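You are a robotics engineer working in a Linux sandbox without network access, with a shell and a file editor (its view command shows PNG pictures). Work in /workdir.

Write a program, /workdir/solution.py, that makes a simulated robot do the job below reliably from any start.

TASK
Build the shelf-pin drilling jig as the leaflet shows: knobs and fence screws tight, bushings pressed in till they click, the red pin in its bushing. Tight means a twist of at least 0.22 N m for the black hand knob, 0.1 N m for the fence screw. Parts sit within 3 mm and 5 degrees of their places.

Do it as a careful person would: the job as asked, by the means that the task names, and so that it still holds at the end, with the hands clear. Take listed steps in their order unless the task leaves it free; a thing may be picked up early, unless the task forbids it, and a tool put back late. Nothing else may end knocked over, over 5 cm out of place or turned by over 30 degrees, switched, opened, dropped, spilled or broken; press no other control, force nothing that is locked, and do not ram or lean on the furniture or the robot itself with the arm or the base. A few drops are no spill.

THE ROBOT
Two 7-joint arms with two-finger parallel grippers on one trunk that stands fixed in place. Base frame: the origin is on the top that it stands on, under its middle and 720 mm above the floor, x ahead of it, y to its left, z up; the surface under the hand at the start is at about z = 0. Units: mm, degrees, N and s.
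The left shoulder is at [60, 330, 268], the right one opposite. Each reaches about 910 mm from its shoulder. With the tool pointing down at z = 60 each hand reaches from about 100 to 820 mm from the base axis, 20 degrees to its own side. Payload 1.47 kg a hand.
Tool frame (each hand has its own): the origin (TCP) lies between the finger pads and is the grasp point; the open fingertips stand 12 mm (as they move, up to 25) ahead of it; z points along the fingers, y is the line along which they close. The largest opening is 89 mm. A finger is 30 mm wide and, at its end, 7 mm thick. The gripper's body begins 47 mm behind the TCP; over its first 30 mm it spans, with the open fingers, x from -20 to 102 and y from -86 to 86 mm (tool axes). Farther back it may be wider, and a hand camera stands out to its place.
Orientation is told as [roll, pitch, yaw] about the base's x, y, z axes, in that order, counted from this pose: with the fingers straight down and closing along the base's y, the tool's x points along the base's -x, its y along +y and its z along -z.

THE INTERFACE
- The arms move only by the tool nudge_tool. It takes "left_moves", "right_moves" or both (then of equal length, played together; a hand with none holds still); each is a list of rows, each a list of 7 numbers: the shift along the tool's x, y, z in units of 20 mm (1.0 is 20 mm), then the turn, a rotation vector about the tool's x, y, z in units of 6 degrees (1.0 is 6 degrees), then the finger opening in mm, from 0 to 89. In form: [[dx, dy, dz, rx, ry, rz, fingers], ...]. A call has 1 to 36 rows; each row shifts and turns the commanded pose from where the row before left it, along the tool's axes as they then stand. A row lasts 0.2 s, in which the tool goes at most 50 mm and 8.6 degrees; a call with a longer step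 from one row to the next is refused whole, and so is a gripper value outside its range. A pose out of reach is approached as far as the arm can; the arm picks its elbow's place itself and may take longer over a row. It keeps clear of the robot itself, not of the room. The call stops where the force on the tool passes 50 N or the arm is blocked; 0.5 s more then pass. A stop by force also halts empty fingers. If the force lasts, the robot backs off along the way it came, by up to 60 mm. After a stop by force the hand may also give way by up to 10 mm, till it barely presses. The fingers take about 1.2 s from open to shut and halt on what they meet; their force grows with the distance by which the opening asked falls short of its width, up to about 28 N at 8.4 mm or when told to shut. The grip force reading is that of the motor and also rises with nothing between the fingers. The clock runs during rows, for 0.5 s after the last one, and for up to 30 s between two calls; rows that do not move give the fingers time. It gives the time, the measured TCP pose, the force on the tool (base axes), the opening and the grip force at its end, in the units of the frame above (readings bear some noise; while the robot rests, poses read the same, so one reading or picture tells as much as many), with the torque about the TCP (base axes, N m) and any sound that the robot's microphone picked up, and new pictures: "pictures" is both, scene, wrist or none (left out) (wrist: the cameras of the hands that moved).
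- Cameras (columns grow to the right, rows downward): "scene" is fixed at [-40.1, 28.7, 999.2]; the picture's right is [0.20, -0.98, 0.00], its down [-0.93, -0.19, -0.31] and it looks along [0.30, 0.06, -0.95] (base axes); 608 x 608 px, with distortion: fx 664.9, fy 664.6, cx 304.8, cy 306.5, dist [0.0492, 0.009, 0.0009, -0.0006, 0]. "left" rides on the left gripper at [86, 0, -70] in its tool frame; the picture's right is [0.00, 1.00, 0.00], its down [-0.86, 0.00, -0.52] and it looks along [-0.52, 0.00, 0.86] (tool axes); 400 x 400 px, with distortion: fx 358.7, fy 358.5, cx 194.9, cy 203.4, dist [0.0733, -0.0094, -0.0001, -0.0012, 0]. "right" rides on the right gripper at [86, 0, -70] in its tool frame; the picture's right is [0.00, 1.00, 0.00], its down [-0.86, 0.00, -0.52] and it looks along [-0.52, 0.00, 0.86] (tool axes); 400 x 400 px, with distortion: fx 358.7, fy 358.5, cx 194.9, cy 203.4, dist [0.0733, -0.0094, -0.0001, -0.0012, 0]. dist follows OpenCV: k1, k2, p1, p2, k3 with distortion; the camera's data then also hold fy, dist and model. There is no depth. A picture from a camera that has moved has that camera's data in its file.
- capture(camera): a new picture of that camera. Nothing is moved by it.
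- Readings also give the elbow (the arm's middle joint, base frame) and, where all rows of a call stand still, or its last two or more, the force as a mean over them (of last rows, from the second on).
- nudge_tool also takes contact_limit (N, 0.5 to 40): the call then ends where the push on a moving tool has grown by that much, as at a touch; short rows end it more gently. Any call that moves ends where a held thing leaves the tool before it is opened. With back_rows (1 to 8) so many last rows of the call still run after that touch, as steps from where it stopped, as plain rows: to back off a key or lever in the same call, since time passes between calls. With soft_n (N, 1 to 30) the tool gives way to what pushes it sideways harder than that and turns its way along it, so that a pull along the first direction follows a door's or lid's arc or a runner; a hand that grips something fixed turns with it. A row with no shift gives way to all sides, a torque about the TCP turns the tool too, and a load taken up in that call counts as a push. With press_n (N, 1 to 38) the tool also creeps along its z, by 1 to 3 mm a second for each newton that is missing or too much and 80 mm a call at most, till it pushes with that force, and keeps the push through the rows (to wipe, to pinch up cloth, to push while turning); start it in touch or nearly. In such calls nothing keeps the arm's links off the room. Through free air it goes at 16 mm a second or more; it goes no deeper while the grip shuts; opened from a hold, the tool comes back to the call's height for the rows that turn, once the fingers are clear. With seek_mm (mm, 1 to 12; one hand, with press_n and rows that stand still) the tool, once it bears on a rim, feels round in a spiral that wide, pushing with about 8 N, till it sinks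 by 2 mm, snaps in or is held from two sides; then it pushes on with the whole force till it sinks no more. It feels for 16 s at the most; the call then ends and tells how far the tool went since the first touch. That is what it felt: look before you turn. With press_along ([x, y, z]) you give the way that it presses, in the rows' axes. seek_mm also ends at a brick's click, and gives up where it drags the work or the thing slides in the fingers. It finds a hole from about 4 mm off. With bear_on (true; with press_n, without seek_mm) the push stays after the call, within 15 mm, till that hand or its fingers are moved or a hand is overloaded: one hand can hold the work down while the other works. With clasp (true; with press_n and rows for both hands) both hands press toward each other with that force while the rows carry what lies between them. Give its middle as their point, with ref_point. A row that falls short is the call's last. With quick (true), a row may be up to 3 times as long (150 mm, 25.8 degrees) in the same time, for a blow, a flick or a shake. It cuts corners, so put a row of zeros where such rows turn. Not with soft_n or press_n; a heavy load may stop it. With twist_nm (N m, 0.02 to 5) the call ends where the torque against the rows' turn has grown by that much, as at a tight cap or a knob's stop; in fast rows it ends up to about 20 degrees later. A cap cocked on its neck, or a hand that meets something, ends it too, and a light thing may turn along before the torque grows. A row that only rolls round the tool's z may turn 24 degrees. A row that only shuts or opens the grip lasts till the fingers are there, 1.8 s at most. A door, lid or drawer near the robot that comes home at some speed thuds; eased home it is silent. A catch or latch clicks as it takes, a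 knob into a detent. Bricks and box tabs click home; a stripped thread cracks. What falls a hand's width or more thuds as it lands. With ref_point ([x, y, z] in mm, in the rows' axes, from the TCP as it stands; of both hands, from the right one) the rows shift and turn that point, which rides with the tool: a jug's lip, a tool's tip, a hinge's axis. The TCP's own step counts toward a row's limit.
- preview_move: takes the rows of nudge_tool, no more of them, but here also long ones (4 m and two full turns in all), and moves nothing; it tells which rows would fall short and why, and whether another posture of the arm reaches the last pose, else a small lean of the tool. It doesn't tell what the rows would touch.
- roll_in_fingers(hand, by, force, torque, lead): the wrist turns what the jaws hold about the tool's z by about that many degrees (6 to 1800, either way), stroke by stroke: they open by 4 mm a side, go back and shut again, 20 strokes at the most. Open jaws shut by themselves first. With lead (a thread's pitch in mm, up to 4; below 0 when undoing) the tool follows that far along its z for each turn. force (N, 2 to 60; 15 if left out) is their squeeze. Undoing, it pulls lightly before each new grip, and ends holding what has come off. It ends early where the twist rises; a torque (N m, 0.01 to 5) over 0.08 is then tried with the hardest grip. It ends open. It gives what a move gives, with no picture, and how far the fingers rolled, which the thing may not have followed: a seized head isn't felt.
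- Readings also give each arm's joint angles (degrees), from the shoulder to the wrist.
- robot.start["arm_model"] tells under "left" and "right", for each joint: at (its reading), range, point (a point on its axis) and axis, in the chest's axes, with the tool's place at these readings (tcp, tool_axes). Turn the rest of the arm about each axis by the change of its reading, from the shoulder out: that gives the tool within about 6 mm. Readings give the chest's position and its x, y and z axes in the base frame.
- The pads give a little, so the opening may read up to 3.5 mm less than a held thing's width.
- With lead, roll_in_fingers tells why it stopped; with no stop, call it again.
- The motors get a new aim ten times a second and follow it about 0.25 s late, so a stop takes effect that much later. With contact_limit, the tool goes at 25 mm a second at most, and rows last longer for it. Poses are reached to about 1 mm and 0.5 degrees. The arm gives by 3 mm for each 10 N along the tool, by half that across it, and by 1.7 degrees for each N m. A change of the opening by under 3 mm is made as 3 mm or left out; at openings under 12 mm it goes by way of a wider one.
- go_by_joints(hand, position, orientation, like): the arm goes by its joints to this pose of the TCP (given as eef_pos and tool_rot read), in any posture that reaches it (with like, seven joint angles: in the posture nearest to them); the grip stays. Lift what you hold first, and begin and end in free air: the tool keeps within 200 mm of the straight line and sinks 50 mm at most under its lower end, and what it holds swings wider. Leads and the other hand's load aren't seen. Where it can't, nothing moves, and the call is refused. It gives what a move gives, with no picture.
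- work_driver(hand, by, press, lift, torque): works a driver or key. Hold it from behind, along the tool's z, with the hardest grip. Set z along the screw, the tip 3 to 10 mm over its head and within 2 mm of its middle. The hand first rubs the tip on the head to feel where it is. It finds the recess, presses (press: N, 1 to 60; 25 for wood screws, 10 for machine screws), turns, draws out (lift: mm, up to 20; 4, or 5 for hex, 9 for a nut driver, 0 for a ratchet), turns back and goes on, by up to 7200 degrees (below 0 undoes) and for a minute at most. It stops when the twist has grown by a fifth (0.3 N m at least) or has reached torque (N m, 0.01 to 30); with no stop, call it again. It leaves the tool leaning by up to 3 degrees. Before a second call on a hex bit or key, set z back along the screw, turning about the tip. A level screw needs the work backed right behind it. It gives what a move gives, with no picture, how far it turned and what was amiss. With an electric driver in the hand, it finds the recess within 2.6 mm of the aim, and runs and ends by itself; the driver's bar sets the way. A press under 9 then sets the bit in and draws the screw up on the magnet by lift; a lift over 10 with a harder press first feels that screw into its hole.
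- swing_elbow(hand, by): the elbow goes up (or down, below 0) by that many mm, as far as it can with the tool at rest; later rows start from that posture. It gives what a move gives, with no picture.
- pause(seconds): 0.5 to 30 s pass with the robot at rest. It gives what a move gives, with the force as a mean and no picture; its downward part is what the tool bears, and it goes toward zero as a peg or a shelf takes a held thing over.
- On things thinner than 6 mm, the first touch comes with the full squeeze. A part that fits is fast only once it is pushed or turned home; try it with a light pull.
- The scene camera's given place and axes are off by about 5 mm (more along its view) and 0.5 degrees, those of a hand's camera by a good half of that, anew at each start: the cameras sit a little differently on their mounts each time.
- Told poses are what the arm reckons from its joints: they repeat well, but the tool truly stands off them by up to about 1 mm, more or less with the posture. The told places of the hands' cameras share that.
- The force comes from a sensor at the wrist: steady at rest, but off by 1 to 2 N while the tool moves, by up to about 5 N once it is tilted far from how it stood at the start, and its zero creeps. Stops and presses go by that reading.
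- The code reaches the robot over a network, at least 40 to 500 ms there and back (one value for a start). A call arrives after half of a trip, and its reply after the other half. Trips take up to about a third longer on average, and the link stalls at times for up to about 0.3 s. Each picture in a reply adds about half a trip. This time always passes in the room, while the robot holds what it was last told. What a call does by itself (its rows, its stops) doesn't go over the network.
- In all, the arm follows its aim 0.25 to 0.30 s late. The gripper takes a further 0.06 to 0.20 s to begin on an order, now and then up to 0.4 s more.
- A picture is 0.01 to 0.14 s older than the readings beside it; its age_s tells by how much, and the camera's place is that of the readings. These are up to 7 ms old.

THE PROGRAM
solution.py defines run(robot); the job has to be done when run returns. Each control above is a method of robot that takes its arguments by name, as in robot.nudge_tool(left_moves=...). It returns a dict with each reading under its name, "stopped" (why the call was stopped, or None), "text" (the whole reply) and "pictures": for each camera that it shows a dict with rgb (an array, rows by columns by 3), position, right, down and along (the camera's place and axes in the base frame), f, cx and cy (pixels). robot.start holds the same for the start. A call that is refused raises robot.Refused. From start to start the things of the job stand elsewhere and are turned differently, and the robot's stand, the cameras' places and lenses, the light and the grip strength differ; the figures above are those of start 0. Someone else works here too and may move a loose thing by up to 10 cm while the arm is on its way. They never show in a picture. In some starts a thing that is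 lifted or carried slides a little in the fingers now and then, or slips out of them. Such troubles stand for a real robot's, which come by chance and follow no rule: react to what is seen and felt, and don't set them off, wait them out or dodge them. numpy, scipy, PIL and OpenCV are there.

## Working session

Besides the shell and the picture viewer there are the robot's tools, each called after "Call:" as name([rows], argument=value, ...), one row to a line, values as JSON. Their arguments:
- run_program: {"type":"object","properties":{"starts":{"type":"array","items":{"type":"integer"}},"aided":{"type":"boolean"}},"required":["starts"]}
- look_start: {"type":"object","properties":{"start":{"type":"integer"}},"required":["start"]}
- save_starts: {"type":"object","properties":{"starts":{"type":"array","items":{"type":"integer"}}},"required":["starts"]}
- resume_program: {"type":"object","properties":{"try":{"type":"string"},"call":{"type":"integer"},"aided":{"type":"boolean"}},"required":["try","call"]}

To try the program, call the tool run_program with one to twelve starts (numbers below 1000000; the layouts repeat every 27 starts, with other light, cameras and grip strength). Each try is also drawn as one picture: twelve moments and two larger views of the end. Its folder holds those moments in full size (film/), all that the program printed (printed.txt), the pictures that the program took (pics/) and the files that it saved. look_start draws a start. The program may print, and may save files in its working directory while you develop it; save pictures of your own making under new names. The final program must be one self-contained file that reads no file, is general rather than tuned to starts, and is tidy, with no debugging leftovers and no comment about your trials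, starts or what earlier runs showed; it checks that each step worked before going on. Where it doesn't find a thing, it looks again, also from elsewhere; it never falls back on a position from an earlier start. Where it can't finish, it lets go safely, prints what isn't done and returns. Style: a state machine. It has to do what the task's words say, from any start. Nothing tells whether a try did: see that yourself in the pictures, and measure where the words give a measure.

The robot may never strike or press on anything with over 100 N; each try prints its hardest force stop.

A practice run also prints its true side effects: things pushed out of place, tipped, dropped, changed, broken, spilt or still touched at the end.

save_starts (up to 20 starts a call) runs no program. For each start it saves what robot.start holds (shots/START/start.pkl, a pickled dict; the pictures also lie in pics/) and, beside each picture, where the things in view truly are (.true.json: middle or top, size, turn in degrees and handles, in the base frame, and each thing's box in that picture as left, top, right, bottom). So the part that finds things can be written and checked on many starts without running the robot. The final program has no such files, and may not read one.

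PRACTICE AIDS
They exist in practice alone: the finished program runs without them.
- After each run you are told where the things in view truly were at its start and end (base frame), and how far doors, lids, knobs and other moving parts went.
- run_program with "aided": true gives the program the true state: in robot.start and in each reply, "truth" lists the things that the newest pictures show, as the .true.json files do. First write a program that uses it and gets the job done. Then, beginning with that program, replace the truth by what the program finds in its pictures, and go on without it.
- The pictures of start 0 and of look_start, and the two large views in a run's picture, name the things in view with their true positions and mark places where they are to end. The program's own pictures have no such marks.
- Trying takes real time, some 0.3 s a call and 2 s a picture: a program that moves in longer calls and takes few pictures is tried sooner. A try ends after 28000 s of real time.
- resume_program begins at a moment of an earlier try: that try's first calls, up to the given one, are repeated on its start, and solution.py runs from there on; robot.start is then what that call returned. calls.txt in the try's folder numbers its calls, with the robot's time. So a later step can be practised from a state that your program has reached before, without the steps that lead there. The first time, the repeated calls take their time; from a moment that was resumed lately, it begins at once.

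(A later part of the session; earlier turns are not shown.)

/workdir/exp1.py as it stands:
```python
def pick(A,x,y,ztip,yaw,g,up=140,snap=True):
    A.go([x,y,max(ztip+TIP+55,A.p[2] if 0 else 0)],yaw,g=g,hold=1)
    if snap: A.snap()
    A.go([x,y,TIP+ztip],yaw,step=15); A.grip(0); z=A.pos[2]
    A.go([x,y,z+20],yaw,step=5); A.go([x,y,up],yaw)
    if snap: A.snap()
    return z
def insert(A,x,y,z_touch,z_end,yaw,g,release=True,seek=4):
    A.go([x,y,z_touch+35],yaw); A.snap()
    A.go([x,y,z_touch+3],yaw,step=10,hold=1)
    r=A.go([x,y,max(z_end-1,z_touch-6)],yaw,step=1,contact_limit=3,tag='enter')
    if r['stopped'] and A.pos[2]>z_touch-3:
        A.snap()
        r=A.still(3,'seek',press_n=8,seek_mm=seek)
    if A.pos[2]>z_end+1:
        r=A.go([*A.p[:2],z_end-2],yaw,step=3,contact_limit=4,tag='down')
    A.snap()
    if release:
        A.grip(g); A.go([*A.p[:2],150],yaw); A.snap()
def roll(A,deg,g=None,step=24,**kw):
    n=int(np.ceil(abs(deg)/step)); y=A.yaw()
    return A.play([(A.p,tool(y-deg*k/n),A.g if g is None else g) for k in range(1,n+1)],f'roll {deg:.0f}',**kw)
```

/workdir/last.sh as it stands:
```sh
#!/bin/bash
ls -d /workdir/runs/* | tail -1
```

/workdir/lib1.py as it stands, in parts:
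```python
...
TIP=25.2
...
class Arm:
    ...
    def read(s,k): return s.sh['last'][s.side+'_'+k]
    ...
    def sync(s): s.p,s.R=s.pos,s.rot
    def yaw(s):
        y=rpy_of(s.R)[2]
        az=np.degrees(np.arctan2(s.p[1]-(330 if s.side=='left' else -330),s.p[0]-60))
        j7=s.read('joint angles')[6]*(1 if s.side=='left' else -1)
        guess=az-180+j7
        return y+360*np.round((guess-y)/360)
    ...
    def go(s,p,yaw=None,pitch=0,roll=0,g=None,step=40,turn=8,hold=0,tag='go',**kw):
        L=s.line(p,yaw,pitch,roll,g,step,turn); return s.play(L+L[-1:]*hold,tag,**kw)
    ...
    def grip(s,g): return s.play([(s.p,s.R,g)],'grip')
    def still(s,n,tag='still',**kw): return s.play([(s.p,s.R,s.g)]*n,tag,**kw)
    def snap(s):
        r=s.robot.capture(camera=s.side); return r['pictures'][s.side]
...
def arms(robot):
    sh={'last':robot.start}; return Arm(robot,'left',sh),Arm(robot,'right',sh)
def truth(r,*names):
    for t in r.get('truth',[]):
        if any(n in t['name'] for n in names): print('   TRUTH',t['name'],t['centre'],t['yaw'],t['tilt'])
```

Call:
resume_program(try="runs/010_start0", call=107, aided=true)

```text
start 0: the program ran to its end; ended at 234 s after 36 calls; force stops 0; side effects: sj bar is still touched; sj knob0 is still touched; picture: runs/011_start0/film.png
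truly, at the start (base frame, mm): jig base middle [270.0, 60.0, 37.0], turned -90.0 degrees; guide bar middle [373.0, 77.0, 9.0], turned -91.0 degrees; jig fence middle [446.0, 43.0, 10.0], turned -82.0 degrees; jig spacer middle [382.0, 282.0, 10.0], turned -81.0 degrees; fender washer middle [254.0, -165.0, 29.0], turned -90.0 degrees; jig spacer middle [350.0, 346.0, 10.0], turned -115.0 degrees; fender washer middle [254.0, -225.0, 29.0], turned -77.0 degrees; index pin middle [306.0, -245.0, 26.0], turned -90.0 degrees; drill bushing middle [254.0, 365.0, 21.0], turned -90.0 degrees; drill bushing middle [254.0, 315.0, 21.0], turned -90.0 degrees; drill bushing middle [254.0, 265.0, 21.0], turned -90.0 degrees; drill bushing middle [306.0, 365.0, 21.0], turned -90.0 degrees; drill bushing middle [306.0, 315.0, 21.0], turned -90.0 degrees; drill bushing middle [306.0, 265.0, 21.0], turned -90.0 degrees; black hand knob middle [444.0, 220.0, 11.0], turned -88.0 degrees; fence screw middle [306.0, -145.0, 21.0], turned -90.0 degrees
truly, at the end (base frame, mm): jig base middle [269.0, 61.0, 37.0], turned -91.0 degrees; guide bar middle [246.0, 61.0, 47.0], turned -91.0 degrees; jig fence middle [446.0, 43.0, 10.0], turned -82.0 degrees; jig spacer middle [243.0, -63.0, 28.0], turned -82.0 degrees; fender washer middle [250.0, 186.0, 57.0], turned -91.0 degrees; jig spacer middle [250.0, 186.0, 28.0], turned -117.0 degrees; fender washer middle [243.0, -63.0, 57.0], turned -75.0 degrees; index pin middle [306.0, -245.0, 26.0], turned -90.0 degrees; drill bushing middle [254.0, 265.0, 21.0], turned -90.0 degrees; drill bushing middle [306.0, 265.0, 21.0], turned -90.0 degrees; black hand knob middle [250.0, 186.0, 70.0], turned 74.0 degrees; fence screw middle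 [306.0, -145.0, 21.0], turned -90.0 degrees; black hand knob middle [440.0, 309.0, 11.0], turned -65.0 degrees; fence screw middle [306.0, -195.0, 21.0], turned -90.0 degrees; orange electric screwdriver middle [404.0, -202.0, 159.0], turned -90.0 degrees; orange electric screwdriver direction bar middle [399.0, -202.0, 108.0], slid to 5.0 (shut -5.0, open 5.0)
truly, parts that move: orange electric screwdriver direction bar slides from -5 (shut) to 5 (open) mm: 5 at the start, 5 to 5 on the way, 5 at the end
0.0, 186.2, 88.4] [0.2, 0.1, -42.6] F [-0.3, 0.2, 0.1] T [-0.02, -0.04, -0.01] w 43.5 0.0 j7 140.6  
 203.7 l grip: [250.3, 186.4, 88.7] [0.3, 0.1, -42.9] F [1.5, 1.7, 0.4] T [0.05, -0.02, -0.02] w 33.5 28.0 j7 140.3  
 206.9 l roll 257: [249.9, 185.6, 87.9] [-0.1, 0.0, 60.0] F [-1.8, -0.8, 5.4] T [0.05, 0.1, 0.03] w 33.5 27.7 j7 -82.3  
   TRUTH jig base [270.0, 61.0, 37.0] -91.0 0
   TRUTH black hand knob [250.0, 186.0, 72.0] -67.0 0
   TRUTH black hand knob [440.0, 309.0, 11.0] -65.0 0
 208.6 l grip: [249.9, 185.6, 87.9] [0.0, -0.1, 59.9] F [0.2, 0.0, 0.2] T [0.0, 0.02, 0.0] w 43.2 0.2 j7 -82.2  
 212.2 l roll -257: [248.9, 187.1, 85.3] [0.4, 0.3, -42.9] F [-0.1, -0.3, 0.0] T [0.04, -0.01, 0.0] w 43.2 0.0 j7 141.7  
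 213.4 l grip: [249.2, 187.3, 85.5] [0.4, 0.3, -42.9] F [0.9, 1.0, 0.5] T [0.04, -0.02, -0.01] w 33.5 28.4 j7 141.7  
 216.6 l roll 257: [250.2, 186.3, 84.7] [0.0, 0.0, 59.7] F [-2.9, 1.3, 5.8] T [-0.17, -0.05, 0.04] w 33.5 27.7 j7 -81.9  
   TRUTH jig base [270.0, 62.0, 37.0] -92.0 0
   TRUTH black hand knob [252.0, 187.0, 71.0] 36.0 0
   TRUTH black hand knob [440.0, 309.0, 11.0] -65.0 0
 218.3 l grip: [250.1, 186.3, 84.6] [0.0, 0.0, 59.7] F [0.1, -0.1, 0.2] T [0.01, 0.03, 0.0] w 44.3 0.1 j7 -81.8  
 221.1 l roll -257: [249.1, 186.8, 82.3] [0.2, 0.5, -42.7] F [0.3, -0.2, 0.1] T [0.02, 0.05, -0.01] w 44.3 0.2 j7 142.7  
 222.5 l grip: [249.7, 187.3, 82.8] [0.2, 0.4, -42.8] F [0.7, 1.2, 1.4] T [0.03, -0.01, -0.01] w 33.5 28.4 j7 142.5  
 225.8 l roll 257: [249.7, 186.5, 81.9] [-0.2, -0.1, 59.9] F [-4.6, 1.2, 8.6] T [-0.24, -0.05, 0.02] w 33.5 27.7 j7 -81.0  
   TRUTH jig base [270.0, 62.0, 37.0] -92.0 0
   TRUTH black hand knob [251.0, 188.0, 70.0] 138.0 0
   TRUTH black hand knob [440.0, 309.0, 11.0] -65.0 0
 227.6 l grip: [249.6, 186.6, 81.8] [-0.2, -0.2, 59.8] F [0.0, -0.1, 0.2] T [0.01, 0.01, -0.01] w 44.3 0.1 j7 -81.0  
 230.3 l roll -257: [249.6, 186.7, 79.8] [0.2, 0.5, -42.7] F [-1.0, 0.6, 2.9] T [-0.04, 0.06, -0.03] w 44.3 0.7 j7 144.0  
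 231.7 l grip: [249.9, 186.7, 80.7] [0.0, 0.3, -42.9] F [0.9, 0.2, 3.2] T [-0.04, 0.04, -0.05] w 33.5 28.0 j7 143.6  
 233.6 l roll 257: [250.0, 186.5, 80.7] [-0.1, -0.1, -106.5] F [-1.0, 0.4, 0.2] T [0.02, -0.18, -0.03] w 33.5 27.8 j7 88.2 stopped in row 4 (left hand): the torque grew by the amount asked; the commanded pose is now the measured one 
   TRUTH jig base [269.0, 61.0, 37.0] -91.0 0
   TRUTH black hand knob [250.0, 186.0, 70.0] 74.0 0
   TRUTH black hand knob [440.0, 309.0, 11.0] -65.0 0
```

```bash
cd /workdir; D=$(./last.sh); echo $D; grep -v 'roll -\|440.0' $D/printed.txt | cut -c1-200|head -32
```

```text
/workdir/runs/011_start0
 172.4 l grip: [249.9, 186.3, 99.4] [0.1, -0.1, 59.8] F [0.2, 0.0, 0.0] T [0.0, 0.04, 0.0] w 43.5 0.1 j7 -88.4  
 176.4 l grip: [250.0, 186.1, 99.7] [0.0, -0.1, -42.9] F [-0.1, -0.1, 0.4] T [0.0, 0.0, -0.01] w 34.0 27.7 j7 134.9  
 179.7 l roll 257: [250.7, 186.1, 98.6] [0.0, 0.1, 59.7] F [-2.3, -0.9, 5.1] T [0.04, 0.12, 0.02] w 34.0 27.7 j7 -86.9  
   TRUTH jig base [271.0, 61.0, 37.0] -91.0 0
   TRUTH black hand knob [251.0, 186.0, 75.0] -16.0 0
 181.4 l grip: [250.7, 186.1, 98.5] [0.0, 0.1, 59.7] F [0.1, 0.0, -0.1] T [0.0, 0.02, 0.0] w 43.5 0.1 j7 -86.8  
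 185.6 l grip: [250.0, 186.8, 96.3] [0.2, -0.1, -42.8] F [0.7, 1.2, 0.6] T [0.06, 0.0, 0.01] w 34.0 28.4 j7 137.1  
 188.8 l roll 257: [250.5, 185.5, 95.0] [-0.1, 0.4, 59.9] F [-2.4, 1.5, 7.5] T [0.08, 0.07, 0.02] w 34.0 28.0 j7 -85.2  
   TRUTH jig base [271.0, 61.0, 37.0] -91.0 0
   TRUTH black hand knob [252.0, 186.0, 74.0] 87.0 0
 190.5 l grip: [250.5, 185.5, 94.9] [-0.1, 0.4, 59.9] F [0.0, 0.0, -0.1] T [-0.01, 0.01, -0.01] w 43.5 0.0 j7 -85.1  
 194.5 l grip: [250.1, 186.7, 92.2] [0.4, 0.3, -42.9] F [0.6, 1.9, 1.2] T [0.0, -0.01, -0.01] w 34.0 28.1 j7 138.9  
 197.8 l roll 257: [250.1, 185.5, 91.2] [0.0, 0.0, 59.9] F [-3.7, 1.6, 7.8] T [-0.18, -0.01, 0.01] w 34.0 28.0 j7 -83.6  
   TRUTH jig base [270.0, 61.0, 37.0] -91.0 0
   TRUTH black hand knob [251.0, 187.0, 73.0] -170.0 0
 199.5 l grip: [250.0, 185.5, 91.2] [0.0, 0.0, 59.9] F [-0.1, 0.0, -0.3] T [-0.01, -0.01, 0.0] w 43.5 0.1 j7 -83.6  
 203.7 l grip: [250.3, 186.4, 88.7] [0.3, 0.1, -42.9] F [1.5, 1.7, 0.4] T [0.05, -0.02, -0.02] w 33.5 28.0 j7 140.3  
 206.9 l roll 257: [249.9, 185.6, 87.9] [-0.1, 0.0, 60.0] F [-1.8, -0.8, 5.4] T [0.05, 0.1, 0.03] w 33.5 27.7 j7 -82.3  
   TRUTH jig base [270.0, 61.0, 37.0] -91.0 0
   TRUTH black hand knob [250.0, 186.0, 72.0] -67.0 0
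 208.6 l grip: [249.9, 185.6, 87.9] [0.0, -0.1, 59.9] F [0.2, 0.0, 0.2] T [0.0, 0.02, 0.0] w 43.2 0.2 j7 -82.2  
 213.4 l grip: [249.2, 187.3, 85.5] [0.4, 0.3, -42.9] F [0.9, 1.0, 0.5] T [0.04, -0.02, -0.01] w 33.5 28.4 j7 141.7  
 216.6 l roll 257: [250.2, 186.3, 84.7] [0.0, 0.0, 59.7] F [-2.9, 1.3, 5.8] T [-0.17, -0.05, 0.04] w 33.5 27.7 j7 -81.9  
   TRUTH jig base [270.0, 62.0, 37.0] -92.0 0
   TRUTH black hand knob [252.0, 187.0, 71.0] 36.0 0
 218.3 l grip: [250.1, 186.3, 84.6] [0.0, 0.0, 59.7] F [0.1, -0.1, 0.2] T [0.01, 0.03, 0.0] w 44.3 0.1 j7 -81.8  
 222.5 l grip: [249.7, 187.3, 82.8] [0.2, 0.4, -42.8] F [0.7, 1.2, 1.4] T [0.03, -0.01, -0.01] w 33.5 28.4 j7 142.5  
 225.8 l roll 257: [249.7, 186.5, 81.9] [-0.2, -0.1, 59.9] F [-4.6, 1.2, 8.6] T [-0.24, -0.05, 0.02] w 33.5 27.7 j7 -81.0  
   TRUTH jig base [270.0, 62.0, 37.0] -92.0 0
   TRUTH black hand knob [251.0, 188.0, 70.0] 138.0 0
 227.6 l grip: [249.6, 186.6, 81.8] [-0.2, -0.2, 59.8] F [0.0, -0.1, 0.2] T [0.01, 0.01, -0.01] w 44.3 0.1 j7 -81.0  
 231.7 l grip: [249.9, 186.7, 80.7] [0.0, 0.3, -42.9] F [0.9, 0.2, 3.2] T [-0.04, 0.04, -0.05] w 33.5 28.0 j7 143.6  
```

```bash
cd /workdir; tail -8 runs/011_start0/calls.txt | tr '\n' ';'; cat > solution.py <<'E'
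exec(open('/workdir/lib1.py').read()); exec(open('/workdir/exp1.py').read())
def run(robot):
    L,R=arms(robot); L.g=44
    L.go([250.5,187,94],L.yaw(),hold=2); L.sync()
    roll(L,-360/7*5); L.grip(0)
    p=L.p.copy()
    L.still(6,press_n=25)
    for k in range(24):
        L.p[:2]=p[:2]
        r=roll(L,6,step=3,press_n=25)
        if k%3==0: truth(robot.capture(camera='scene'),'base')
        if abs(r['left_wrist_torque'][2])>0.8: break
    truth(robot.capture(camera='scene'),'base','knob')
    L.grip(44)
E
```

```text
136 225.8 s nudge_tool;137 225.9 s capture;138 227.6 s nudge_tool;139 230.3 s nudge_tool;140 231.7 s nudge_tool;141 233.6 s nudge_tool;142 233.7 s capture;143 233.8 s capture;
```

Call:
resume_program(try="runs/011_start0", call=138, aided=true)

```text
start 0: the program ran to its end; ended at 262 s after 38 calls; force stops 0; side effects: none; picture: runs/012_start0/film.png
truly, at the start (base frame, mm): jig base middle [270.0, 60.0, 37.0], turned -90.0 degrees; guide bar middle [373.0, 77.0, 9.0], turned -91.0 degrees; jig fence middle [446.0, 43.0, 10.0], turned -82.0 degrees; jig spacer middle [382.0, 282.0, 10.0], turned -81.0 degrees; fender washer middle [254.0, -165.0, 29.0], turned -90.0 degrees; jig spacer middle [350.0, 346.0, 10.0], turned -115.0 degrees; fender washer middle [254.0, -225.0, 29.0], turned -77.0 degrees; index pin middle [306.0, -245.0, 26.0], turned -90.0 degrees; drill bushing middle [254.0, 365.0, 21.0], turned -90.0 degrees; drill bushing middle [254.0, 315.0, 21.0], turned -90.0 degrees; drill bushing middle [254.0, 265.0, 21.0], turned -90.0 degrees; drill bushing middle [306.0, 365.0, 21.0], turned -90.0 degrees; drill bushing middle [306.0, 315.0, 21.0], turned -90.0 degrees; drill bushing middle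 [306.0, 265.0, 21.0], turned -90.0 degrees; black hand knob middle [444.0, 220.0, 11.0], turned -88.0 degrees; fence screw middle [306.0, -145.0, 21.0], turned -90.0 degrees
truly, at the end (base frame, mm): jig base middle [270.0, 61.0, 37.0], turned -92.0 degrees; guide bar middle [248.0, 62.0, 47.0], turned -91.0 degrees; jig fence middle [446.0, 43.0, 10.0], turned -82.0 degrees; jig spacer middle [245.0, -63.0, 28.0], turned -82.0 degrees; fender washer middle [251.0, 186.0, 57.0], turned -91.0 degrees; fender washer middle [245.0, -63.0, 57.0], turned -75.0 degrees; index pin middle [306.0, -245.0, 26.0], turned -90.0 degrees; drill bushing middle [254.0, 365.0, 21.0], turned -90.0 degrees; drill bushing middle [306.0, 315.0, 21.0], turned -90.0 degrees; drill bushing middle [306.0, 265.0, 21.0], turned -90.0 degrees; black hand knob middle [251.0, 187.0, 70.0], turned -7.0 degrees; fence screw middle [306.0, -145.0, 21.0], turned -90.0 degrees; black hand knob middle [440.0, 309.0, 11.0], turned -65.0 degrees; fence screw middle [306.0, -195.0, 21.0], turned -90.0 degrees; orange electric screwdriver middle [404.0, -202.0, 159.0], turned -90.0 degrees; orange electric screwdriver direction bar middle [399.0, -202.0, 108.0], slid to 5.0 (shut -5.0, open 5.0)
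truly, parts that move: orange electric screwdriver direction bar slides from -5 (shut) to 5 (open) mm: 5 at the start, 5 to 5 on the way, 5 at the end
, -90.9] F [-9.2, 4.7, 25.8] T [0.11, 0.29, 0.01] w 33.5 27.9 j7 99.8  
 243.8 l roll 6: [251.0, 185.9, 88.9] [-0.2, 0.0, -97.0] F [-9.4, 4.8, 25.8] T [0.12, 0.23, 0.04] w 33.5 27.5 j7 94.5  
 244.8 l roll 6: [250.9, 185.8, 88.7] [-0.3, 0.2, -103.0] F [-9.6, 4.9, 26.1] T [0.16, 0.26, 0.02] w 33.5 27.8 j7 89.5  
   TRUTH jig base [270.0, 61.0, 37.0] -92.0 0
 245.9 l roll 6: [250.8, 185.8, 88.5] [0.0, 0.0, -108.8] F [-9.2, 4.7, 25.6] T [0.27, 0.29, 0.04] w 33.5 27.6 j7 84.3  
 246.9 l roll 6: [251.0, 185.8, 88.4] [0.0, 0.0, -115.0] F [-9.4, 5.0, 25.2] T [0.13, 0.25, 0.04] w 33.5 27.7 j7 78.9  
 247.9 l roll 6: [250.9, 185.8, 88.2] [0.0, 0.0, -120.7] F [-9.5, 5.0, 25.2] T [0.23, 0.23, 0.04] w 33.5 27.5 j7 74.0  
   TRUTH jig base [270.0, 61.0, 37.0] -92.0 0
 249.0 l roll 6: [250.7, 185.8, 87.9] [0.2, 0.1, -126.9] F [-8.1, 3.6, 21.9] T [0.23, 0.34, 0.04] w 33.5 27.5 j7 68.7  
 250.0 l roll 6: [250.8, 185.8, 87.5] [0.1, 0.0, -132.7] F [-9.7, 4.8, 25.6] T [0.35, 0.22, 0.03] w 33.5 28.3 j7 63.6  
 251.0 l roll 6: [250.8, 185.8, 87.3] [-0.2, 0.0, -138.7] F [-8.8, 4.2, 21.8] T [0.11, 0.17, 0.01] w 33.5 28.3 j7 58.4  
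   TRUTH jig base [270.0, 61.0, 37.0] -92.0 0
 252.1 l roll 6: [250.8, 186.0, 87.1] [0.2, 0.0, -144.9] F [-10.5, 4.6, 25.4] T [0.26, 0.2, 0.03] w 33.5 27.9 j7 52.8  
 253.1 l roll 6: [250.8, 185.9, 87.0] [-0.2, 0.0, -150.7] F [-10.0, 5.5, 25.7] T [0.17, 0.24, 0.04] w 33.5 27.8 j7 48.0  
 254.1 l roll 6: [250.7, 185.9, 87.2] [0.1, 0.0, -156.9] F [-9.1, 3.8, 22.3] T [0.16, 0.09, 0.04] w 33.5 27.9 j7 42.5  
   TRUTH jig base [270.0, 61.0, 37.0] -92.0 0
 255.2 l roll 6: [250.7, 185.9, 86.9] [0.1, 0.0, -163.1] F [-9.8, 4.7, 25.2] T [0.27, 0.18, 0.02] w 33.5 27.6 j7 37.1  
 256.2 l roll 6: [250.7, 186.0, 86.8] [-0.1, 0.0, -168.9] F [-9.9, 4.2, 24.8] T [0.26, 0.18, 0.03] w 33.5 28.1 j7 32.2  
 257.3 l roll 6: [250.8, 186.2, 86.5] [0.1, 0.1, -174.8] F [-9.1, 3.7, 22.4] T [0.13, 0.12, 0.04] w 33.5 28.4 j7 26.9  
   TRUTH jig base [270.0, 61.0, 37.0] -92.0 0
 258.4 l roll 6: [250.9, 186.1, 86.3] [-0.2, 0.1, 179.3] F [-10.2, 4.5, 24.8] T [0.17, 0.18, 0.03] w 33.5 27.9 j7 22.0  
 259.4 l roll 6: [251.0, 186.2, 86.1] [0.1, -0.1, 173.3] F [-10.0, 4.0, 24.6] T [0.21, 0.16, 0.04] w 33.5 27.8 j7 16.4  
   TRUTH jig base [270.0, 61.0, 37.0] -92.0 0
   TRUTH black hand knob [251.0, 186.0, 70.0] -7.0 0
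   TRUTH black hand knob [440.0, 309.0, 11.0] -65.0 0
 261.5 l grip: [250.5, 186.5, 86.0] [0.1, -0.2, 173.3] F [0.1, -0.4, -0.1] T [0.06, 0.02, -0.01] w 44.3 0.1 j7 16.4
```

```bash
cd /workdir; D=$(./last.sh); echo $D; grep -v 'roll -\|440.0' $D/printed.txt | cut -c1-200|head -16
```

```text
/workdir/runs/012_start0
 228.8 l go: [250.1, 187.4, 91.8] [0.2, 0.2, 59.8] F [0.0, 0.0, 0.0] T [0.0, 0.02, 0.0] w 44.3 0.0 j7 -81.6  
 232.7 l grip: [250.9, 187.4, 92.0] [0.3, 0.2, -43.0] F [0.5, 0.4, 0.5] T [0.01, -0.01, -0.01] w 34.0 28.1 j7 141.9  
 234.5 l still: [251.1, 187.0, 90.3] [0.3, 0.3, -42.9] F [-5.9, 8.2, 25.3] T [0.12, 0.17, 0.03] w 34.0 27.4 j7 141.9  
 235.5 l roll 6: [251.2, 186.9, 89.9] [0.0, -0.3, -49.0] F [-6.5, 7.1, 25.4] T [0.22, 0.22, 0.01] w 34.0 27.5 j7 136.1  
   TRUTH jig base [269.0, 61.0, 37.0] -91.0 0
 236.7 l roll 6: [251.2, 186.7, 89.8] [0.2, 0.0, -54.9] F [-4.8, 4.8, 22.1] T [0.16, 0.21, 0.02] w 34.0 27.6 j7 131.3  
 237.7 l roll 6: [251.4, 186.5, 89.4] [-0.1, 0.2, -60.8] F [-6.2, 6.2, 25.2] T [0.1, 0.18, -0.01] w 34.0 28.1 j7 126.0  
 238.7 l roll 6: [251.4, 186.4, 89.2] [-0.2, 0.0, -67.1] F [-6.3, 5.8, 25.2] T [0.17, 0.23, 0.03] w 34.0 27.8 j7 120.3  
   TRUTH jig base [270.0, 61.0, 37.0] -91.0 0
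 239.8 l roll 6: [251.4, 186.3, 89.2] [-0.2, 0.1, -72.7] F [-5.0, 4.5, 21.8] T [0.13, 0.28, 0.03] w 34.0 28.0 j7 115.6  
 240.8 l roll 6: [251.3, 186.2, 88.9] [0.2, -0.1, -78.8] F [-6.0, 6.0, 24.5] T [0.11, 0.2, 0.02] w 33.5 27.5 j7 110.3  
 241.7 l roll 6: [251.2, 186.1, 88.9] [0.2, -0.1, -84.9] F [-6.5, 5.4, 25.3] T [0.12, 0.24, 0.03] w 33.5 27.9 j7 105.0  
   TRUTH jig base [270.0, 61.0, 37.0] -92.0 0
 242.8 l roll 6: [251.0, 186.0, 89.0] [0.0, 0.0, -90.9] F [-9.2, 4.7, 25.8] T [0.11, 0.29, 0.01] w 33.5 27.9 j7 99.8  
 243.8 l roll 6: [251.0, 185.9, 88.9] [-0.2, 0.0, -97.0] F [-9.4, 4.8, 25.8] T [0.12, 0.23, 0.04] w 33.5 27.5 j7 94.5  
 244.8 l roll 6: [250.9, 185.8, 88.7] [-0.3, 0.2, -103.0] F [-9.6, 4.9, 26.1] T [0.16, 0.26, 0.02] w 33.5 27.8 j7 89.5  
```

```bash
cd /workdir; tail -1 runs/012_start0/calls.txt; cat > solution.py <<'E'
exec(open('/workdir/lib1.py').read()); exec(open('/workdir/exp1.py').read())
def run(robot):
    L,R=arms(robot); L.g=44
    L.go([250.8,186.5,94],L.yaw(),hold=2); L.sync()
    roll(L,-360/7*2); L.grip(0)
    p=L.p.copy()
    L.still(4,press_n=15)
    for k in range(36):
        L.p[:2]=p[:2]
        r=roll(L,6,step=3,press_n=15)
        if abs(r['left_wrist_torque'][2])>0.1: truth(robot.capture(camera='scene'),'base')
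        if abs(r['left_wrist_torque'][2])>0.7: break
    truth(robot.capture(camera='scene'),'base','knob')
    L.grip(44)
E
```

```text
176 261.5 s nudge_tool
```

Call:
resume_program(try="runs/012_start0", call=176, aided=true)

```text
start 0: the program ran to its end; ended at 305 s after 42 calls; force stops 0; side effects: none; picture: runs/013_start0/film.png
truly, at the start (base frame, mm): jig base middle [270.0, 60.0, 37.0], turned -90.0 degrees; guide bar middle [373.0, 77.0, 9.0], turned -91.0 degrees; jig fence middle [446.0, 43.0, 10.0], turned -82.0 degrees; jig spacer middle [382.0, 282.0, 10.0], turned -81.0 degrees; fender washer middle [254.0, -165.0, 29.0], turned -90.0 degrees; jig spacer middle [350.0, 346.0, 10.0], turned -115.0 degrees; fender washer middle [254.0, -225.0, 29.0], turned -77.0 degrees; index pin middle [306.0, -245.0, 26.0], turned -90.0 degrees; drill bushing middle [254.0, 365.0, 21.0], turned -90.0 degrees; drill bushing middle [254.0, 315.0, 21.0], turned -90.0 degrees; drill bushing middle [254.0, 265.0, 21.0], turned -90.0 degrees; drill bushing middle [306.0, 365.0, 21.0], turned -90.0 degrees; drill bushing middle [306.0, 315.0, 21.0], turned -90.0 degrees; drill bushing middle [306.0, 265.0, 21.0], turned -90.0 degrees; black hand knob middle [444.0, 220.0, 11.0], turned -88.0 degrees; fence screw middle [306.0, -145.0, 21.0], turned -90.0 degrees
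truly, at the end (base frame, mm): jig base middle [270.0, 61.0, 37.0], turned -92.0 degrees; guide bar middle [248.0, 62.0, 47.0], turned -92.0 degrees; jig fence middle [446.0, 43.0, 10.0], turned -82.0 degrees; jig spacer middle [245.0, -63.0, 28.0], turned -83.0 degrees; fender washer middle [252.0, 186.0, 57.0], turned -92.0 degrees; fender washer middle [245.0, -63.0, 57.0], turned -76.0 degrees; index pin middle [306.0, -245.0, 26.0], turned -90.0 degrees; drill bushing middle [254.0, 365.0, 21.0], turned -90.0 degrees; drill bushing middle [306.0, 315.0, 21.0], turned -90.0 degrees; drill bushing middle [306.0, 265.0, 21.0], turned -90.0 degrees; black hand knob middle [253.0, 187.0, 69.0], turned 138.0 degrees; fence screw middle [306.0, -145.0, 21.0], turned -90.0 degrees; black hand knob middle [440.0, 309.0, 11.0], turned -65.0 degrees; fence screw middle [306.0, -195.0, 21.0], turned -90.0 degrees; orange electric screwdriver middle [404.0, -202.0, 159.0], turned -90.0 degrees; orange electric screwdriver direction bar middle [399.0, -202.0, 108.0], slid to 5.0 (shut -5.0, open 5.0)
truly, parts that move: orange electric screwdriver direction bar slides from -5 (shut) to 5 (open) mm: 5 at the start, 5 to 5 on the way, 5 at the end
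.1, 168.1] F [-6.0, 1.1, 13.5] T [0.07, 0.13, 0.04] w 33.5 28.2 j7 12.4  
 286.0 l roll 6: [251.2, 186.2, 84.8] [0.1, -0.1, 162.0] F [-6.9, 1.0, 13.8] T [0.03, 0.09, 0.03] w 33.5 27.8 j7 7.0  
 287.0 l roll 6: [251.2, 186.2, 84.8] [0.1, -0.1, 156.1] F [-6.5, 1.0, 13.2] T [0.1, 0.11, 0.03] w 33.5 27.9 j7 1.9  
 288.0 l roll 6: [251.1, 186.2, 84.7] [0.1, 0.0, 150.0] F [-7.6, 2.0, 16.0] T [0.08, 0.16, 0.03] w 33.5 28.3 j7 -3.4  
 289.0 l roll 6: [251.1, 186.2, 84.7] [0.1, 0.0, 143.9] F [-7.7, 2.1, 16.4] T [0.13, 0.15, 0.03] w 33.5 28.1 j7 -8.7  
 290.1 l roll 6: [251.2, 186.2, 84.7] [0.0, 0.1, 137.9] F [-7.8, 2.5, 17.2] T [0.15, 0.1, 0.03] w 33.5 28.0 j7 -13.9  
 291.1 l roll 6: [251.2, 186.2, 84.7] [0.0, 0.0, 132.1] F [-8.5, 1.8, 17.3] T [0.06, 0.14, 0.03] w 33.5 27.8 j7 -18.9  
 292.1 l roll 6: [251.2, 186.2, 84.7] [0.0, 0.1, 125.8] F [-7.5, 2.0, 16.4] T [0.12, 0.15, 0.04] w 33.5 27.9 j7 -24.4  
 293.1 l roll 6: [251.3, 186.2, 84.7] [0.0, 0.0, 119.9] F [-8.2, 1.7, 16.6] T [0.08, 0.14, 0.03] w 33.5 28.1 j7 -29.4  
 294.1 l roll 6: [251.2, 186.2, 84.6] [0.0, 0.0, 114.2] F [-7.5, 1.9, 16.2] T [0.12, 0.11, 0.03] w 33.5 27.6 j7 -34.4  
 295.1 l roll 6: [251.2, 186.3, 84.6] [0.0, 0.0, 107.8] F [-6.6, 1.0, 13.6] T [0.09, 0.12, 0.02] w 33.5 27.5 j7 -40.0  
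 296.1 l roll 6: [251.2, 186.3, 84.6] [0.0, -0.1, 101.8] F [-7.3, 1.7, 14.0] T [-0.03, 0.07, -0.04] w 33.5 27.7 j7 -45.2  
 297.1 l roll 6: [251.2, 186.3, 84.6] [0.0, 0.0, 96.1] F [-5.4, -0.2, 11.5] T [0.25, 0.19, 0.02] w 33.5 27.6 j7 -50.2  
 298.1 l roll 6: [251.4, 186.4, 84.5] [0.0, 0.1, 90.0] F [-8.5, 2.5, 17.1] T [-0.04, 0.02, 0.03] w 33.5 28.4 j7 -55.5  
 299.1 l roll 6: [251.4, 186.4, 84.5] [0.0, -0.1, 83.9] F [-8.5, 1.9, 16.8] T [0.09, 0.14, 0.04] w 33.5 27.6 j7 -60.8  
 300.1 l roll 6: [251.5, 186.4, 84.5] [-0.1, 0.0, 77.9] F [-7.2, 1.0, 15.8] T [0.18, 0.15, -0.02] w 33.5 28.6 j7 -66.0  
 301.1 l roll 6: [251.6, 186.5, 84.4] [-0.1, 0.0, 71.8] F [-6.3, 1.0, 12.8] T [0.04, 0.09, 0.03] w 33.5 27.9 j7 -71.3  
 302.1 l roll 6: [251.6, 186.5, 84.4] [-0.1, 0.0, 66.1] F [-4.4, 2.8, 15.2] T [0.17, 0.15, 0.04] w 33.5 27.7 j7 -76.3  
 303.1 l roll 6: [251.6, 186.6, 84.4] [0.0, 0.0, 60.0] F [-3.9, 3.2, 14.9] T [0.13, 0.19, 0.04] w 33.5 27.9 j7 -81.6  
   TRUTH jig base [270.0, 61.0, 37.0] -92.0 0
   TRUTH black hand knob [253.0, 187.0, 69.0] 138.0 0
   TRUTH black hand knob [440.0, 309.0, 11.0] -65.0 0
 305.2 l grip: [251.5, 186.7, 84.3] [-0.1, 0.0, 60.1] F [0.1, -0.2, 0.0] T [0.03, 0.04, 0.0] w 44.3 0.0 j7 -81.6
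```

```bash
cd /workdir; D=$(./last.sh); echo $D; grep -v 'roll -\|440.0' $D/printed.txt | cut -c1-200|head -20
```

```text
/workdir/runs/013_start0
 262.7 l go: [251.2, 186.7, 85.0] [0.1, -0.2, 173.3] F [0.0, -0.2, -0.1] T [0.04, 0.01, 0.0] w 44.3 0.1 j7 16.3  
 265.5 l grip: [250.8, 187.3, 85.5] [0.3, -0.1, -84.2] F [-1.7, 0.1, 0.8] T [-0.01, -0.03, -0.02] w 33.5 27.8 j7 105.8  
 266.9 l still: [250.8, 187.3, 85.5] [0.2, -0.1, -84.3] F [-5.2, 3.8, 11.9] T [0.03, 0.1, -0.03] w 33.5 27.8 j7 105.7  
 267.9 l roll 6: [251.0, 187.2, 85.5] [0.2, -0.1, -89.9] F [-7.6, 4.4, 14.9] T [0.09, 0.07, 0.02] w 33.5 27.7 j7 100.8  
 268.9 l roll 6: [251.0, 187.1, 85.4] [0.2, -0.1, -96.0] F [-6.2, 4.7, 15.1] T [0.09, 0.05, 0.01] w 33.5 28.1 j7 95.5  
 269.9 l roll 6: [251.2, 187.0, 85.3] [-0.2, 0.0, -102.1] F [-6.4, 3.8, 15.0] T [0.1, 0.13, 0.03] w 33.5 27.7 j7 90.3  
 270.9 l roll 6: [251.2, 186.9, 85.3] [-0.2, 0.0, -107.9] F [-6.5, 4.5, 14.0] T [0.07, 0.1, 0.0] w 33.5 28.1 j7 85.2  
 271.9 l roll 6: [251.2, 186.8, 85.2] [-0.2, 0.1, -114.0] F [-7.0, 4.3, 15.3] T [0.11, 0.08, 0.03] w 33.5 28.0 j7 80.1  
 272.9 l roll 6: [251.2, 186.8, 85.2] [0.0, 0.1, -120.1] F [-4.8, 3.7, 14.5] T [0.31, 0.39, 0.03] w 33.5 27.9 j7 74.7  
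 274.0 l roll 6: [251.2, 186.8, 85.1] [0.0, 0.1, -126.1] F [-5.4, 4.9, 14.5] T [0.07, 0.32, 0.03] w 33.5 27.7 j7 69.5  
 275.0 l roll 6: [251.3, 186.6, 85.2] [0.1, -0.1, -132.0] F [-7.5, 3.3, 17.2] T [0.28, 0.29, 0.03] w 33.5 27.4 j7 64.2  
 276.0 l roll 6: [251.3, 186.5, 85.1] [0.1, 0.0, -138.2] F [-6.6, 4.8, 16.0] T [0.12, 0.1, 0.03] w 33.5 27.6 j7 59.0  
 277.0 l roll 6: [251.3, 186.5, 85.1] [0.1, 0.0, -144.3] F [-6.8, 1.0, 14.5] T [0.05, 0.12, 0.03] w 33.5 27.8 j7 53.7  
 278.0 l roll 6: [251.3, 186.5, 85.1] [0.1, 0.0, -150.2] F [-6.1, 1.4, 13.6] T [0.1, 0.1, 0.03] w 33.5 28.2 j7 48.5  
 279.0 l roll 6: [251.3, 186.4, 85.1] [0.1, 0.0, -155.9] F [-6.4, 0.3, 13.1] T [0.15, 0.1, 0.04] w 33.5 28.2 j7 43.6  
 280.0 l roll 6: [251.3, 186.3, 85.0] [-0.1, 0.0, -162.0] F [-6.4, 0.9, 13.3] T [0.08, 0.14, 0.03] w 33.5 27.4 j7 38.5  
 281.0 l roll 6: [251.3, 186.3, 85.0] [-0.1, 0.0, -167.9] F [-7.6, 2.2, 16.7] T [0.1, 0.15, 0.04] w 33.5 27.6 j7 33.3  
 282.0 l roll 6: [251.2, 186.3, 84.9] [-0.1, 0.0, -174.1] F [-7.6, 2.0, 16.8] T [0.15, 0.14, 0.04] w 33.5 27.4 j7 28.0  
 283.0 l roll 6: [251.2, 186.2, 84.9] [-0.1, 0.0, 179.8] F [-6.1, 0.8, 13.7] T [0.1, 0.13, 0.03] w 33.5 27.9 j7 22.7  
 284.0 l roll 6: [251.2, 186.2, 84.9] [0.0, 0.1, 174.2] F [-6.5, 0.8, 13.5] T [0.07, 0.07, 0.03] w 33.5 28.1 j7 17.7  
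```

```bash
cd /workdir; tail -1 runs/013_start0/calls.txt; cat > solution.py <<'E'
exec(open('/workdir/lib1.py').read()); exec(open('/workdir/exp1.py').read())
def run(robot):
    L,R=arms(robot); L.g=44
    L.go([252,186.7,98],L.yaw(),hold=2); L.sync()
    roll(L,-360/7*5); L.grip(0)
    p=L.p.copy()
    L.still(4,press_n=15)
    for k in range(26):
        L.p[:2]=p[:2]
        r=roll(L,9,step=4.5,press_n=15)
        if abs(r['left_wrist_torque'][2])>0.1: truth(robot.capture(camera='scene'),'base')
        if abs(r['left_wrist_torque'][2])>0.7: break
    truth(robot.capture(camera='scene'),'base','knob')
    L.grip(44)
E
cat > lg.sh <<'E'
#!/bin/bash
cat $(/workdir/last.sh)/printed.txt
E
chmod +x lg.sh
```

```text
218 305.2 s nudge_tool
```

Call:
resume_program(try="runs/013_start0", call=218, aided=true)

```text
start 0: the program ran to its end; ended at 343 s after 57 calls; force stops 0; side effects: none; picture: runs/014_start0/film.png
truly, at the start (base frame, mm): jig base middle [270.0, 60.0, 37.0], turned -90.0 degrees; guide bar middle [373.0, 77.0, 9.0], turned -91.0 degrees; jig fence middle [446.0, 43.0, 10.0], turned -82.0 degrees; jig spacer middle [382.0, 282.0, 10.0], turned -81.0 degrees; fender washer middle [254.0, -165.0, 29.0], turned -90.0 degrees; jig spacer middle [350.0, 346.0, 10.0], turned -115.0 degrees; fender washer middle [254.0, -225.0, 29.0], turned -77.0 degrees; index pin middle [306.0, -245.0, 26.0], turned -90.0 degrees; drill bushing middle [254.0, 365.0, 21.0], turned -90.0 degrees; drill bushing middle [254.0, 315.0, 21.0], turned -90.0 degrees; drill bushing middle [254.0, 265.0, 21.0], turned -90.0 degrees; drill bushing middle [306.0, 365.0, 21.0], turned -90.0 degrees; drill bushing middle [306.0, 315.0, 21.0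], turned -90.0 degrees; drill bushing middle [306.0, 265.0, 21.0], turned -90.0 degrees; black hand knob middle [444.0, 220.0, 11.0], turned -88.0 degrees; fence screw middle [306.0, -145.0, 21.0], turned -90.0 degrees
truly, at the end (base frame, mm): jig base middle [184.0, 81.0, 37.0], turned -134.0 degrees; guide bar middle [168.0, 97.0, 47.0], turned -134.0 degrees; jig fence middle [446.0, 43.0, 10.0], turned -82.0 degrees; fender washer middle [255.0, 186.0, 57.0], turned -134.0 degrees; jig spacer middle [255.0, 186.0, 28.0], turned -160.0 degrees; fender washer middle [81.0, 7.0, 57.0], turned -118.0 degrees; index pin middle [306.0, -245.0, 26.0], turned -90.0 degrees; drill bushing middle [254.0, 365.0, 21.0], turned -90.0 degrees; drill bushing middle [254.0, 265.0, 21.0], turned -90.0 degrees; black hand knob middle [255.0, 186.0, 69.0], turned 29.0 degrees; fence screw middle [306.0, -145.0, 21.0], turned -90.0 degrees; black hand knob middle [440.0, 309.0, 11.0], turned -65.0 degrees; fence screw middle [306.0, -195.0, 21.0], turned -90.0 degrees; orange electric screwdriver middle [404.0, -202.0, 159.0], turned -90.0 degrees; orange electric screwdriver direction bar middle [399.0, -202.0, 108.0], slid to 5.0 (shut -5.0, open 5.0); jig leaflet middle [585.0, 124.0, 133.0], turned -89.0 degrees
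truly, parts that move: orange electric screwdriver direction bar slides from -5 (shut) to 5 (open) mm: 5 at the start, 5 to 5 on the way, 5 at the end
 40.9  
   TRUTH jig base [265.0, 59.0, 37.0] -95.0 0
 327.4 l roll 9: [253.4, 185.7, 80.7] [0.0, 0.0, -168.2] F [-0.1, 1.6, 12.8] T [0.09, 0.19, 0.24] w 34.3 27.5 j7 32.8  
   TRUTH jig base [265.0, 59.0, 37.0] -95.0 0
 328.5 l roll 9: [253.8, 185.3, 80.7] [0.1, 0.0, -177.7] F [-0.3, 0.0, 13.1] T [0.26, 0.24, 0.11] w 34.0 28.3 j7 24.4  
   TRUTH jig base [255.0, 58.0, 37.0] -100.0 0
 329.6 l roll 9: [254.5, 184.6, 80.7] [0.1, 0.1, 174.1] F [-0.3, 0.6, 15.2] T [-0.05, 0.2, 0.34] w 33.5 28.1 j7 17.3  
   TRUTH jig base [248.0, 57.0, 37.0] -103.0 0
 330.7 l roll 9: [254.5, 184.3, 80.7] [0.1, 0.1, 164.6] F [0.0, -3.5, 10.4] T [0.34, 0.14, 0.2] w 33.5 28.2 j7 9.0  
   TRUTH jig base [230.0, 59.0, 37.0] -111.0 0
 331.9 l roll 9: [254.3, 183.9, 80.6] [0.1, -0.1, 155.5] F [-2.5, -2.5, 14.9] T [-0.15, 0.05, 0.28] w 33.5 27.4 j7 1.2  
   TRUTH jig base [212.0, 63.0, 37.0] -119.0 0
 333.0 l roll 9: [254.6, 184.3, 80.6] [0.1, 0.0, 146.9] F [-0.8, -3.4, 13.3] T [-0.03, 0.4, 0.35] w 33.5 27.8 j7 -6.4  
   TRUTH jig base [198.0, 70.0, 37.0] -127.0 0
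 334.1 l roll 9: [254.5, 184.0, 80.5] [0.2, 0.1, 137.8] F [-2.1, -5.1, 14.2] T [-0.02, 0.23, 0.42] w 34.0 27.4 j7 -14.5  
   TRUTH jig base [184.0, 78.0, 37.0] -133.0 0
 335.2 l roll 9: [255.3, 182.7, 80.7] [-0.1, 0.0, 129.3] F [1.0, -6.0, 11.6] T [-0.36, 0.26, 0.6] w 34.3 27.6 j7 -21.4  
   TRUTH jig base [184.0, 78.0, 37.0] -133.0 0
 336.3 l roll 9: [255.5, 182.2, 80.6] [-0.1, 0.0, 119.9] F [-2.3, -7.0, 17.0] T [-0.15, 0.36, 0.29] w 34.3 28.0 j7 -29.6  
   TRUTH jig base [184.0, 78.0, 37.0] -133.0 0
 337.4 l roll 9: [254.7, 182.8, 80.5] [0.0, 0.0, 111.1] F [-4.8, -3.6, 19.1] T [-0.27, 0.3, 0.56] w 33.5 27.2 j7 -37.4  
   TRUTH jig base [184.0, 79.0, 37.0] -134.0 0
 338.5 l roll 9: [255.1, 183.3, 80.5] [0.0, 0.1, 102.1] F [0.5, -5.0, 12.6] T [-0.07, 0.11, 0.47] w 34.0 27.6 j7 -45.5  
   TRUTH jig base [184.0, 80.0, 37.0] -134.0 0
 339.8 l roll 9: [255.2, 183.0, 80.5] [0.0, 0.0, 92.9] F [-0.2, -3.7, 15.8] T [-0.11, 0.23, 0.44] w 34.3 28.0 j7 -53.4  
   TRUTH jig base [184.0, 81.0, 37.0] -134.0 0
 341.0 l roll 9: [255.1, 182.6, 80.5] [0.0, 0.0, 83.6] F [-0.5, -4.3, 15.9] T [-0.01, 0.28, 0.31] w 34.0 27.9 j7 -61.4  
   TRUTH jig base [184.0, 81.0, 37.0] -134.0 0
   TRUTH jig base [184.0, 81.0, 37.0] -134.0 0
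   TRUTH black hand knob [256.0, 186.0, 69.0] 29.0 0
   TRUTH black hand knob [440.0, 309.0, 11.0] -65.0 0
 342.8 l grip: [254.8, 183.0, 80.5] [0.0, 0.0, 83.6] F [0.2, -0.4, -0.1] T [0.06, 0.04, 0.0] w 43.5 0.0 j7 -61.4
```

```bash
cd /workdir; cat > solution.py <<'E'
exec(open('/workdir/lib1.py').read()); exec(open('/workdir/exp1.py').read())
def run(robot):
    L,R=arms(robot); L.g=44
    L.go([252,186.7,100],L.yaw(),hold=2); L.sync()
    L.go([252,186.7,94],L.yaw(),hold=2)
    R.go([245,-60,280],-271.7,g=55); R.sync()
    R.go([245.6,-18,130],-271.7); R.go([245.6,-18,42+TIP],-271.7,step=15); R.grip(0); R.snap()
    roll(L,-360/7*5); L.grip(0)
    for k in range(50):
        r=roll(L,9 if abs(L.read('wrist_torque')[2])<0.08 else 3,step=4.5)
        if abs(r['left_wrist_torque'][2])>1.0 or L.read('joint angles')[6]<-150: break
    truth(robot.capture(camera='scene'),'base','knob')
    L.grip(44); R.snap()
E
sed -i "s/print(f\"{r\['time_s'\]:6.1f} {h\[0\]} {tag}:\",/print(f\"{r['time_s']:6.1f} {h[0]} {tag}:\",/" lib1.py
```

```text
(no output)
```

Call:
resume_program(try="runs/013_start0", call=218, aided=true)

```text
start 0: the program ran to its end; ended at 367 s after 62 calls; force stops 0; side effects: sj bar is still touched; picture: runs/015_start0/film.png
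truly, at the start (base frame, mm): jig base middle [270.0, 60.0, 37.0], turned -90.0 degrees; guide bar middle [373.0, 77.0, 9.0], turned -91.0 degrees; jig fence middle [446.0, 43.0, 10.0], turned -82.0 degrees; jig spacer middle [382.0, 282.0, 10.0], turned -81.0 degrees; fender washer middle [254.0, -165.0, 29.0], turned -90.0 degrees; jig spacer middle [350.0, 346.0, 10.0], turned -115.0 degrees; fender washer middle [254.0, -225.0, 29.0], turned -77.0 degrees; index pin middle [306.0, -245.0, 26.0], turned -90.0 degrees; drill bushing middle [254.0, 365.0, 21.0], turned -90.0 degrees; drill bushing middle [254.0, 315.0, 21.0], turned -90.0 degrees; drill bushing middle [254.0, 265.0, 21.0], turned -90.0 degrees; drill bushing middle [306.0, 365.0, 21.0], turned -90.0 degrees; drill bushing middle [306.0, 315.0, 21.0], turned -90.0 degrees; drill bushing middle [306.0, 265.0, 21.0], turned -90.0 degrees; black hand knob middle [444.0, 220.0, 11.0], turned -88.0 degrees; fence screw middle [306.0, -145.0, 21.0], turned -90.0 degrees
truly, at the end (base frame, mm): jig base middle [270.0, 61.0, 37.0], turned -92.0 degrees; guide bar middle [248.0, 62.0, 47.0], turned -92.0 degrees; jig fence middle [446.0, 43.0, 10.0], turned -82.0 degrees; jig spacer middle [244.0, -63.0, 28.0], turned -83.0 degrees; fender washer middle [253.0, 186.0, 57.0], turned -92.0 degrees; fender washer middle [244.0, -63.0, 57.0], turned -76.0 degrees; index pin middle [306.0, -245.0, 26.0], turned -90.0 degrees; drill bushing middle [254.0, 365.0, 21.0], turned -90.0 degrees; drill bushing middle [306.0, 315.0, 21.0], turned -90.0 degrees; drill bushing middle [306.0, 265.0, 21.0], turned -90.0 degrees; black hand knob middle [253.0, 187.0, 69.0], turned 44.0 degrees; black hand knob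 middle [440.0, 309.0, 11.0], turned -65.0 degrees; fence screw middle [306.0, -195.0, 21.0], turned -90.0 degrees; orange electric screwdriver direction bar middle [399.0, -202.0, 108.0], slid to 5.0 (shut -5.0, open 5.0); orange electric screwdriver middle [404.0, -202.0, 159.0], turned -90.0 degrees; jig leaflet middle [585.0, 124.0, 133.0], turned -89.0 degrees
truly, parts that move: orange electric screwdriver direction bar slides from -5 (shut) to 5 (open) mm: 5 at the start, 5 to 5 on the way, 5 at the end
94.1] [0.2, -0.1, -162.2] F [3.0, 1.1, -0.3] T [0.1, 0.02, 0.43] w 34.0 27.5 j7 38.0  
 352.0 l roll 3: [252.5, 187.3, 94.1] [0.1, -0.4, -165.4] F [1.4, 0.1, 0.3] T [-0.09, 0.06, 0.26] w 34.3 27.8 j7 35.1  
 352.8 l roll 3: [252.5, 187.2, 94.1] [0.1, -0.2, -168.1] F [0.2, -0.3, 0.5] T [0.0, 0.02, 0.43] w 34.3 28.3 j7 32.8  
 353.6 l roll 3: [252.6, 187.1, 94.1] [0.2, -0.2, -171.2] F [0.9, -0.2, 0.4] T [0.06, 0.06, 0.29] w 34.8 28.2 j7 30.1  
 354.4 l roll 3: [252.1, 186.9, 94.1] [0.2, -0.2, -174.3] F [0.6, -0.2, 0.1] T [0.07, 0.0, 0.33] w 34.3 27.4 j7 27.6  
 355.2 l roll 3: [252.2, 186.8, 94.1] [0.1, -0.1, -177.5] F [0.7, -0.6, -0.2] T [0.08, 0.0, 0.27] w 34.3 27.5 j7 24.9  
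 356.0 l roll 3: [252.2, 186.7, 94.0] [0.1, -0.1, 179.5] F [-0.5, -0.6, 0.5] T [0.04, 0.04, 0.18] w 34.3 27.8 j7 22.3  
 356.8 l roll 3: [252.0, 186.7, 94.0] [0.1, -0.2, 176.4] F [-0.6, -1.3, -0.1] T [0.05, 0.05, 0.19] w 34.0 28.0 j7 19.7  
 357.6 l roll 3: [252.2, 186.7, 94.0] [0.1, -0.1, 173.8] F [-0.7, -0.8, -0.2] T [-0.03, -0.06, 0.3] w 34.0 28.1 j7 17.5  
 358.4 l roll 3: [252.1, 186.8, 94.0] [0.1, -0.1, 171.0] F [-0.1, 0.7, 0.3] T [-0.07, 0.1, 0.56] w 34.0 27.6 j7 15.1  
 359.2 l roll 3: [252.5, 187.0, 93.9] [0.1, -0.1, 167.9] F [1.2, -0.2, 0.1] T [-0.02, 0.05, 0.35] w 34.3 27.8 j7 12.4  
 360.0 l roll 3: [252.4, 187.2, 93.9] [0.0, -0.1, 164.7] F [0.2, 0.3, 0.2] T [-0.01, 0.04, 0.4] w 34.3 28.1 j7 9.6  
 360.8 l roll 3: [252.3, 187.5, 94.0] [0.0, -0.1, 161.6] F [0.0, 0.2, 0.0] T [0.1, -0.01, 0.35] w 34.8 28.0 j7 6.9  
 361.6 l roll 3: [252.3, 187.7, 94.0] [0.0, -0.1, 158.6] F [0.2, 0.9, 0.1] T [0.01, 0.05, 0.32] w 34.3 27.8 j7 4.3  
 362.4 l roll 3: [252.4, 187.7, 93.9] [0.0, -0.1, 155.8] F [-0.1, 3.0, 0.9] T [0.06, 0.04, 0.3] w 34.3 28.0 j7 1.9  
 363.1 l roll 3: [252.0, 187.8, 94.0] [0.1, -0.4, 152.4] F [0.0, 4.0, 1.5] T [0.21, -0.03, 0.14] w 34.3 27.7 j7 -1.2  
 364.0 l roll 3: [251.9, 187.7, 93.9] [0.3, -0.1, 149.4] F [1.1, 3.0, 0.3] T [0.05, -0.08, 0.28] w 34.0 27.7 j7 -3.9  
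 364.8 l roll 3: [252.2, 187.3, 93.9] [0.2, -0.2, 146.7] F [1.3, 1.8, -0.1] T [0.11, -0.1, 0.35] w 34.0 27.9 j7 -6.1  
 365.6 l roll 3: [252.8, 187.3, 93.9] [0.1, -0.1, 144.2] F [2.3, 0.2, -0.1] T [0.02, 0.08, 0.58] w 34.0 28.4 j7 -8.2  
   TRUTH jig base [270.0, 61.0, 37.0] -92.0 0
   TRUTH black hand knob [253.0, 186.0, 69.0] 44.0 0
   TRUTH black hand knob [440.0, 309.0, 11.0] -65.0 0
 366.7 l grip: [251.9, 187.0, 93.9] [0.1, -0.1, 143.1] F [0.1, -0.3, -0.2] T [0.04, 0.04, 0.0] w 44.0 0.1 j7 -9.1
```

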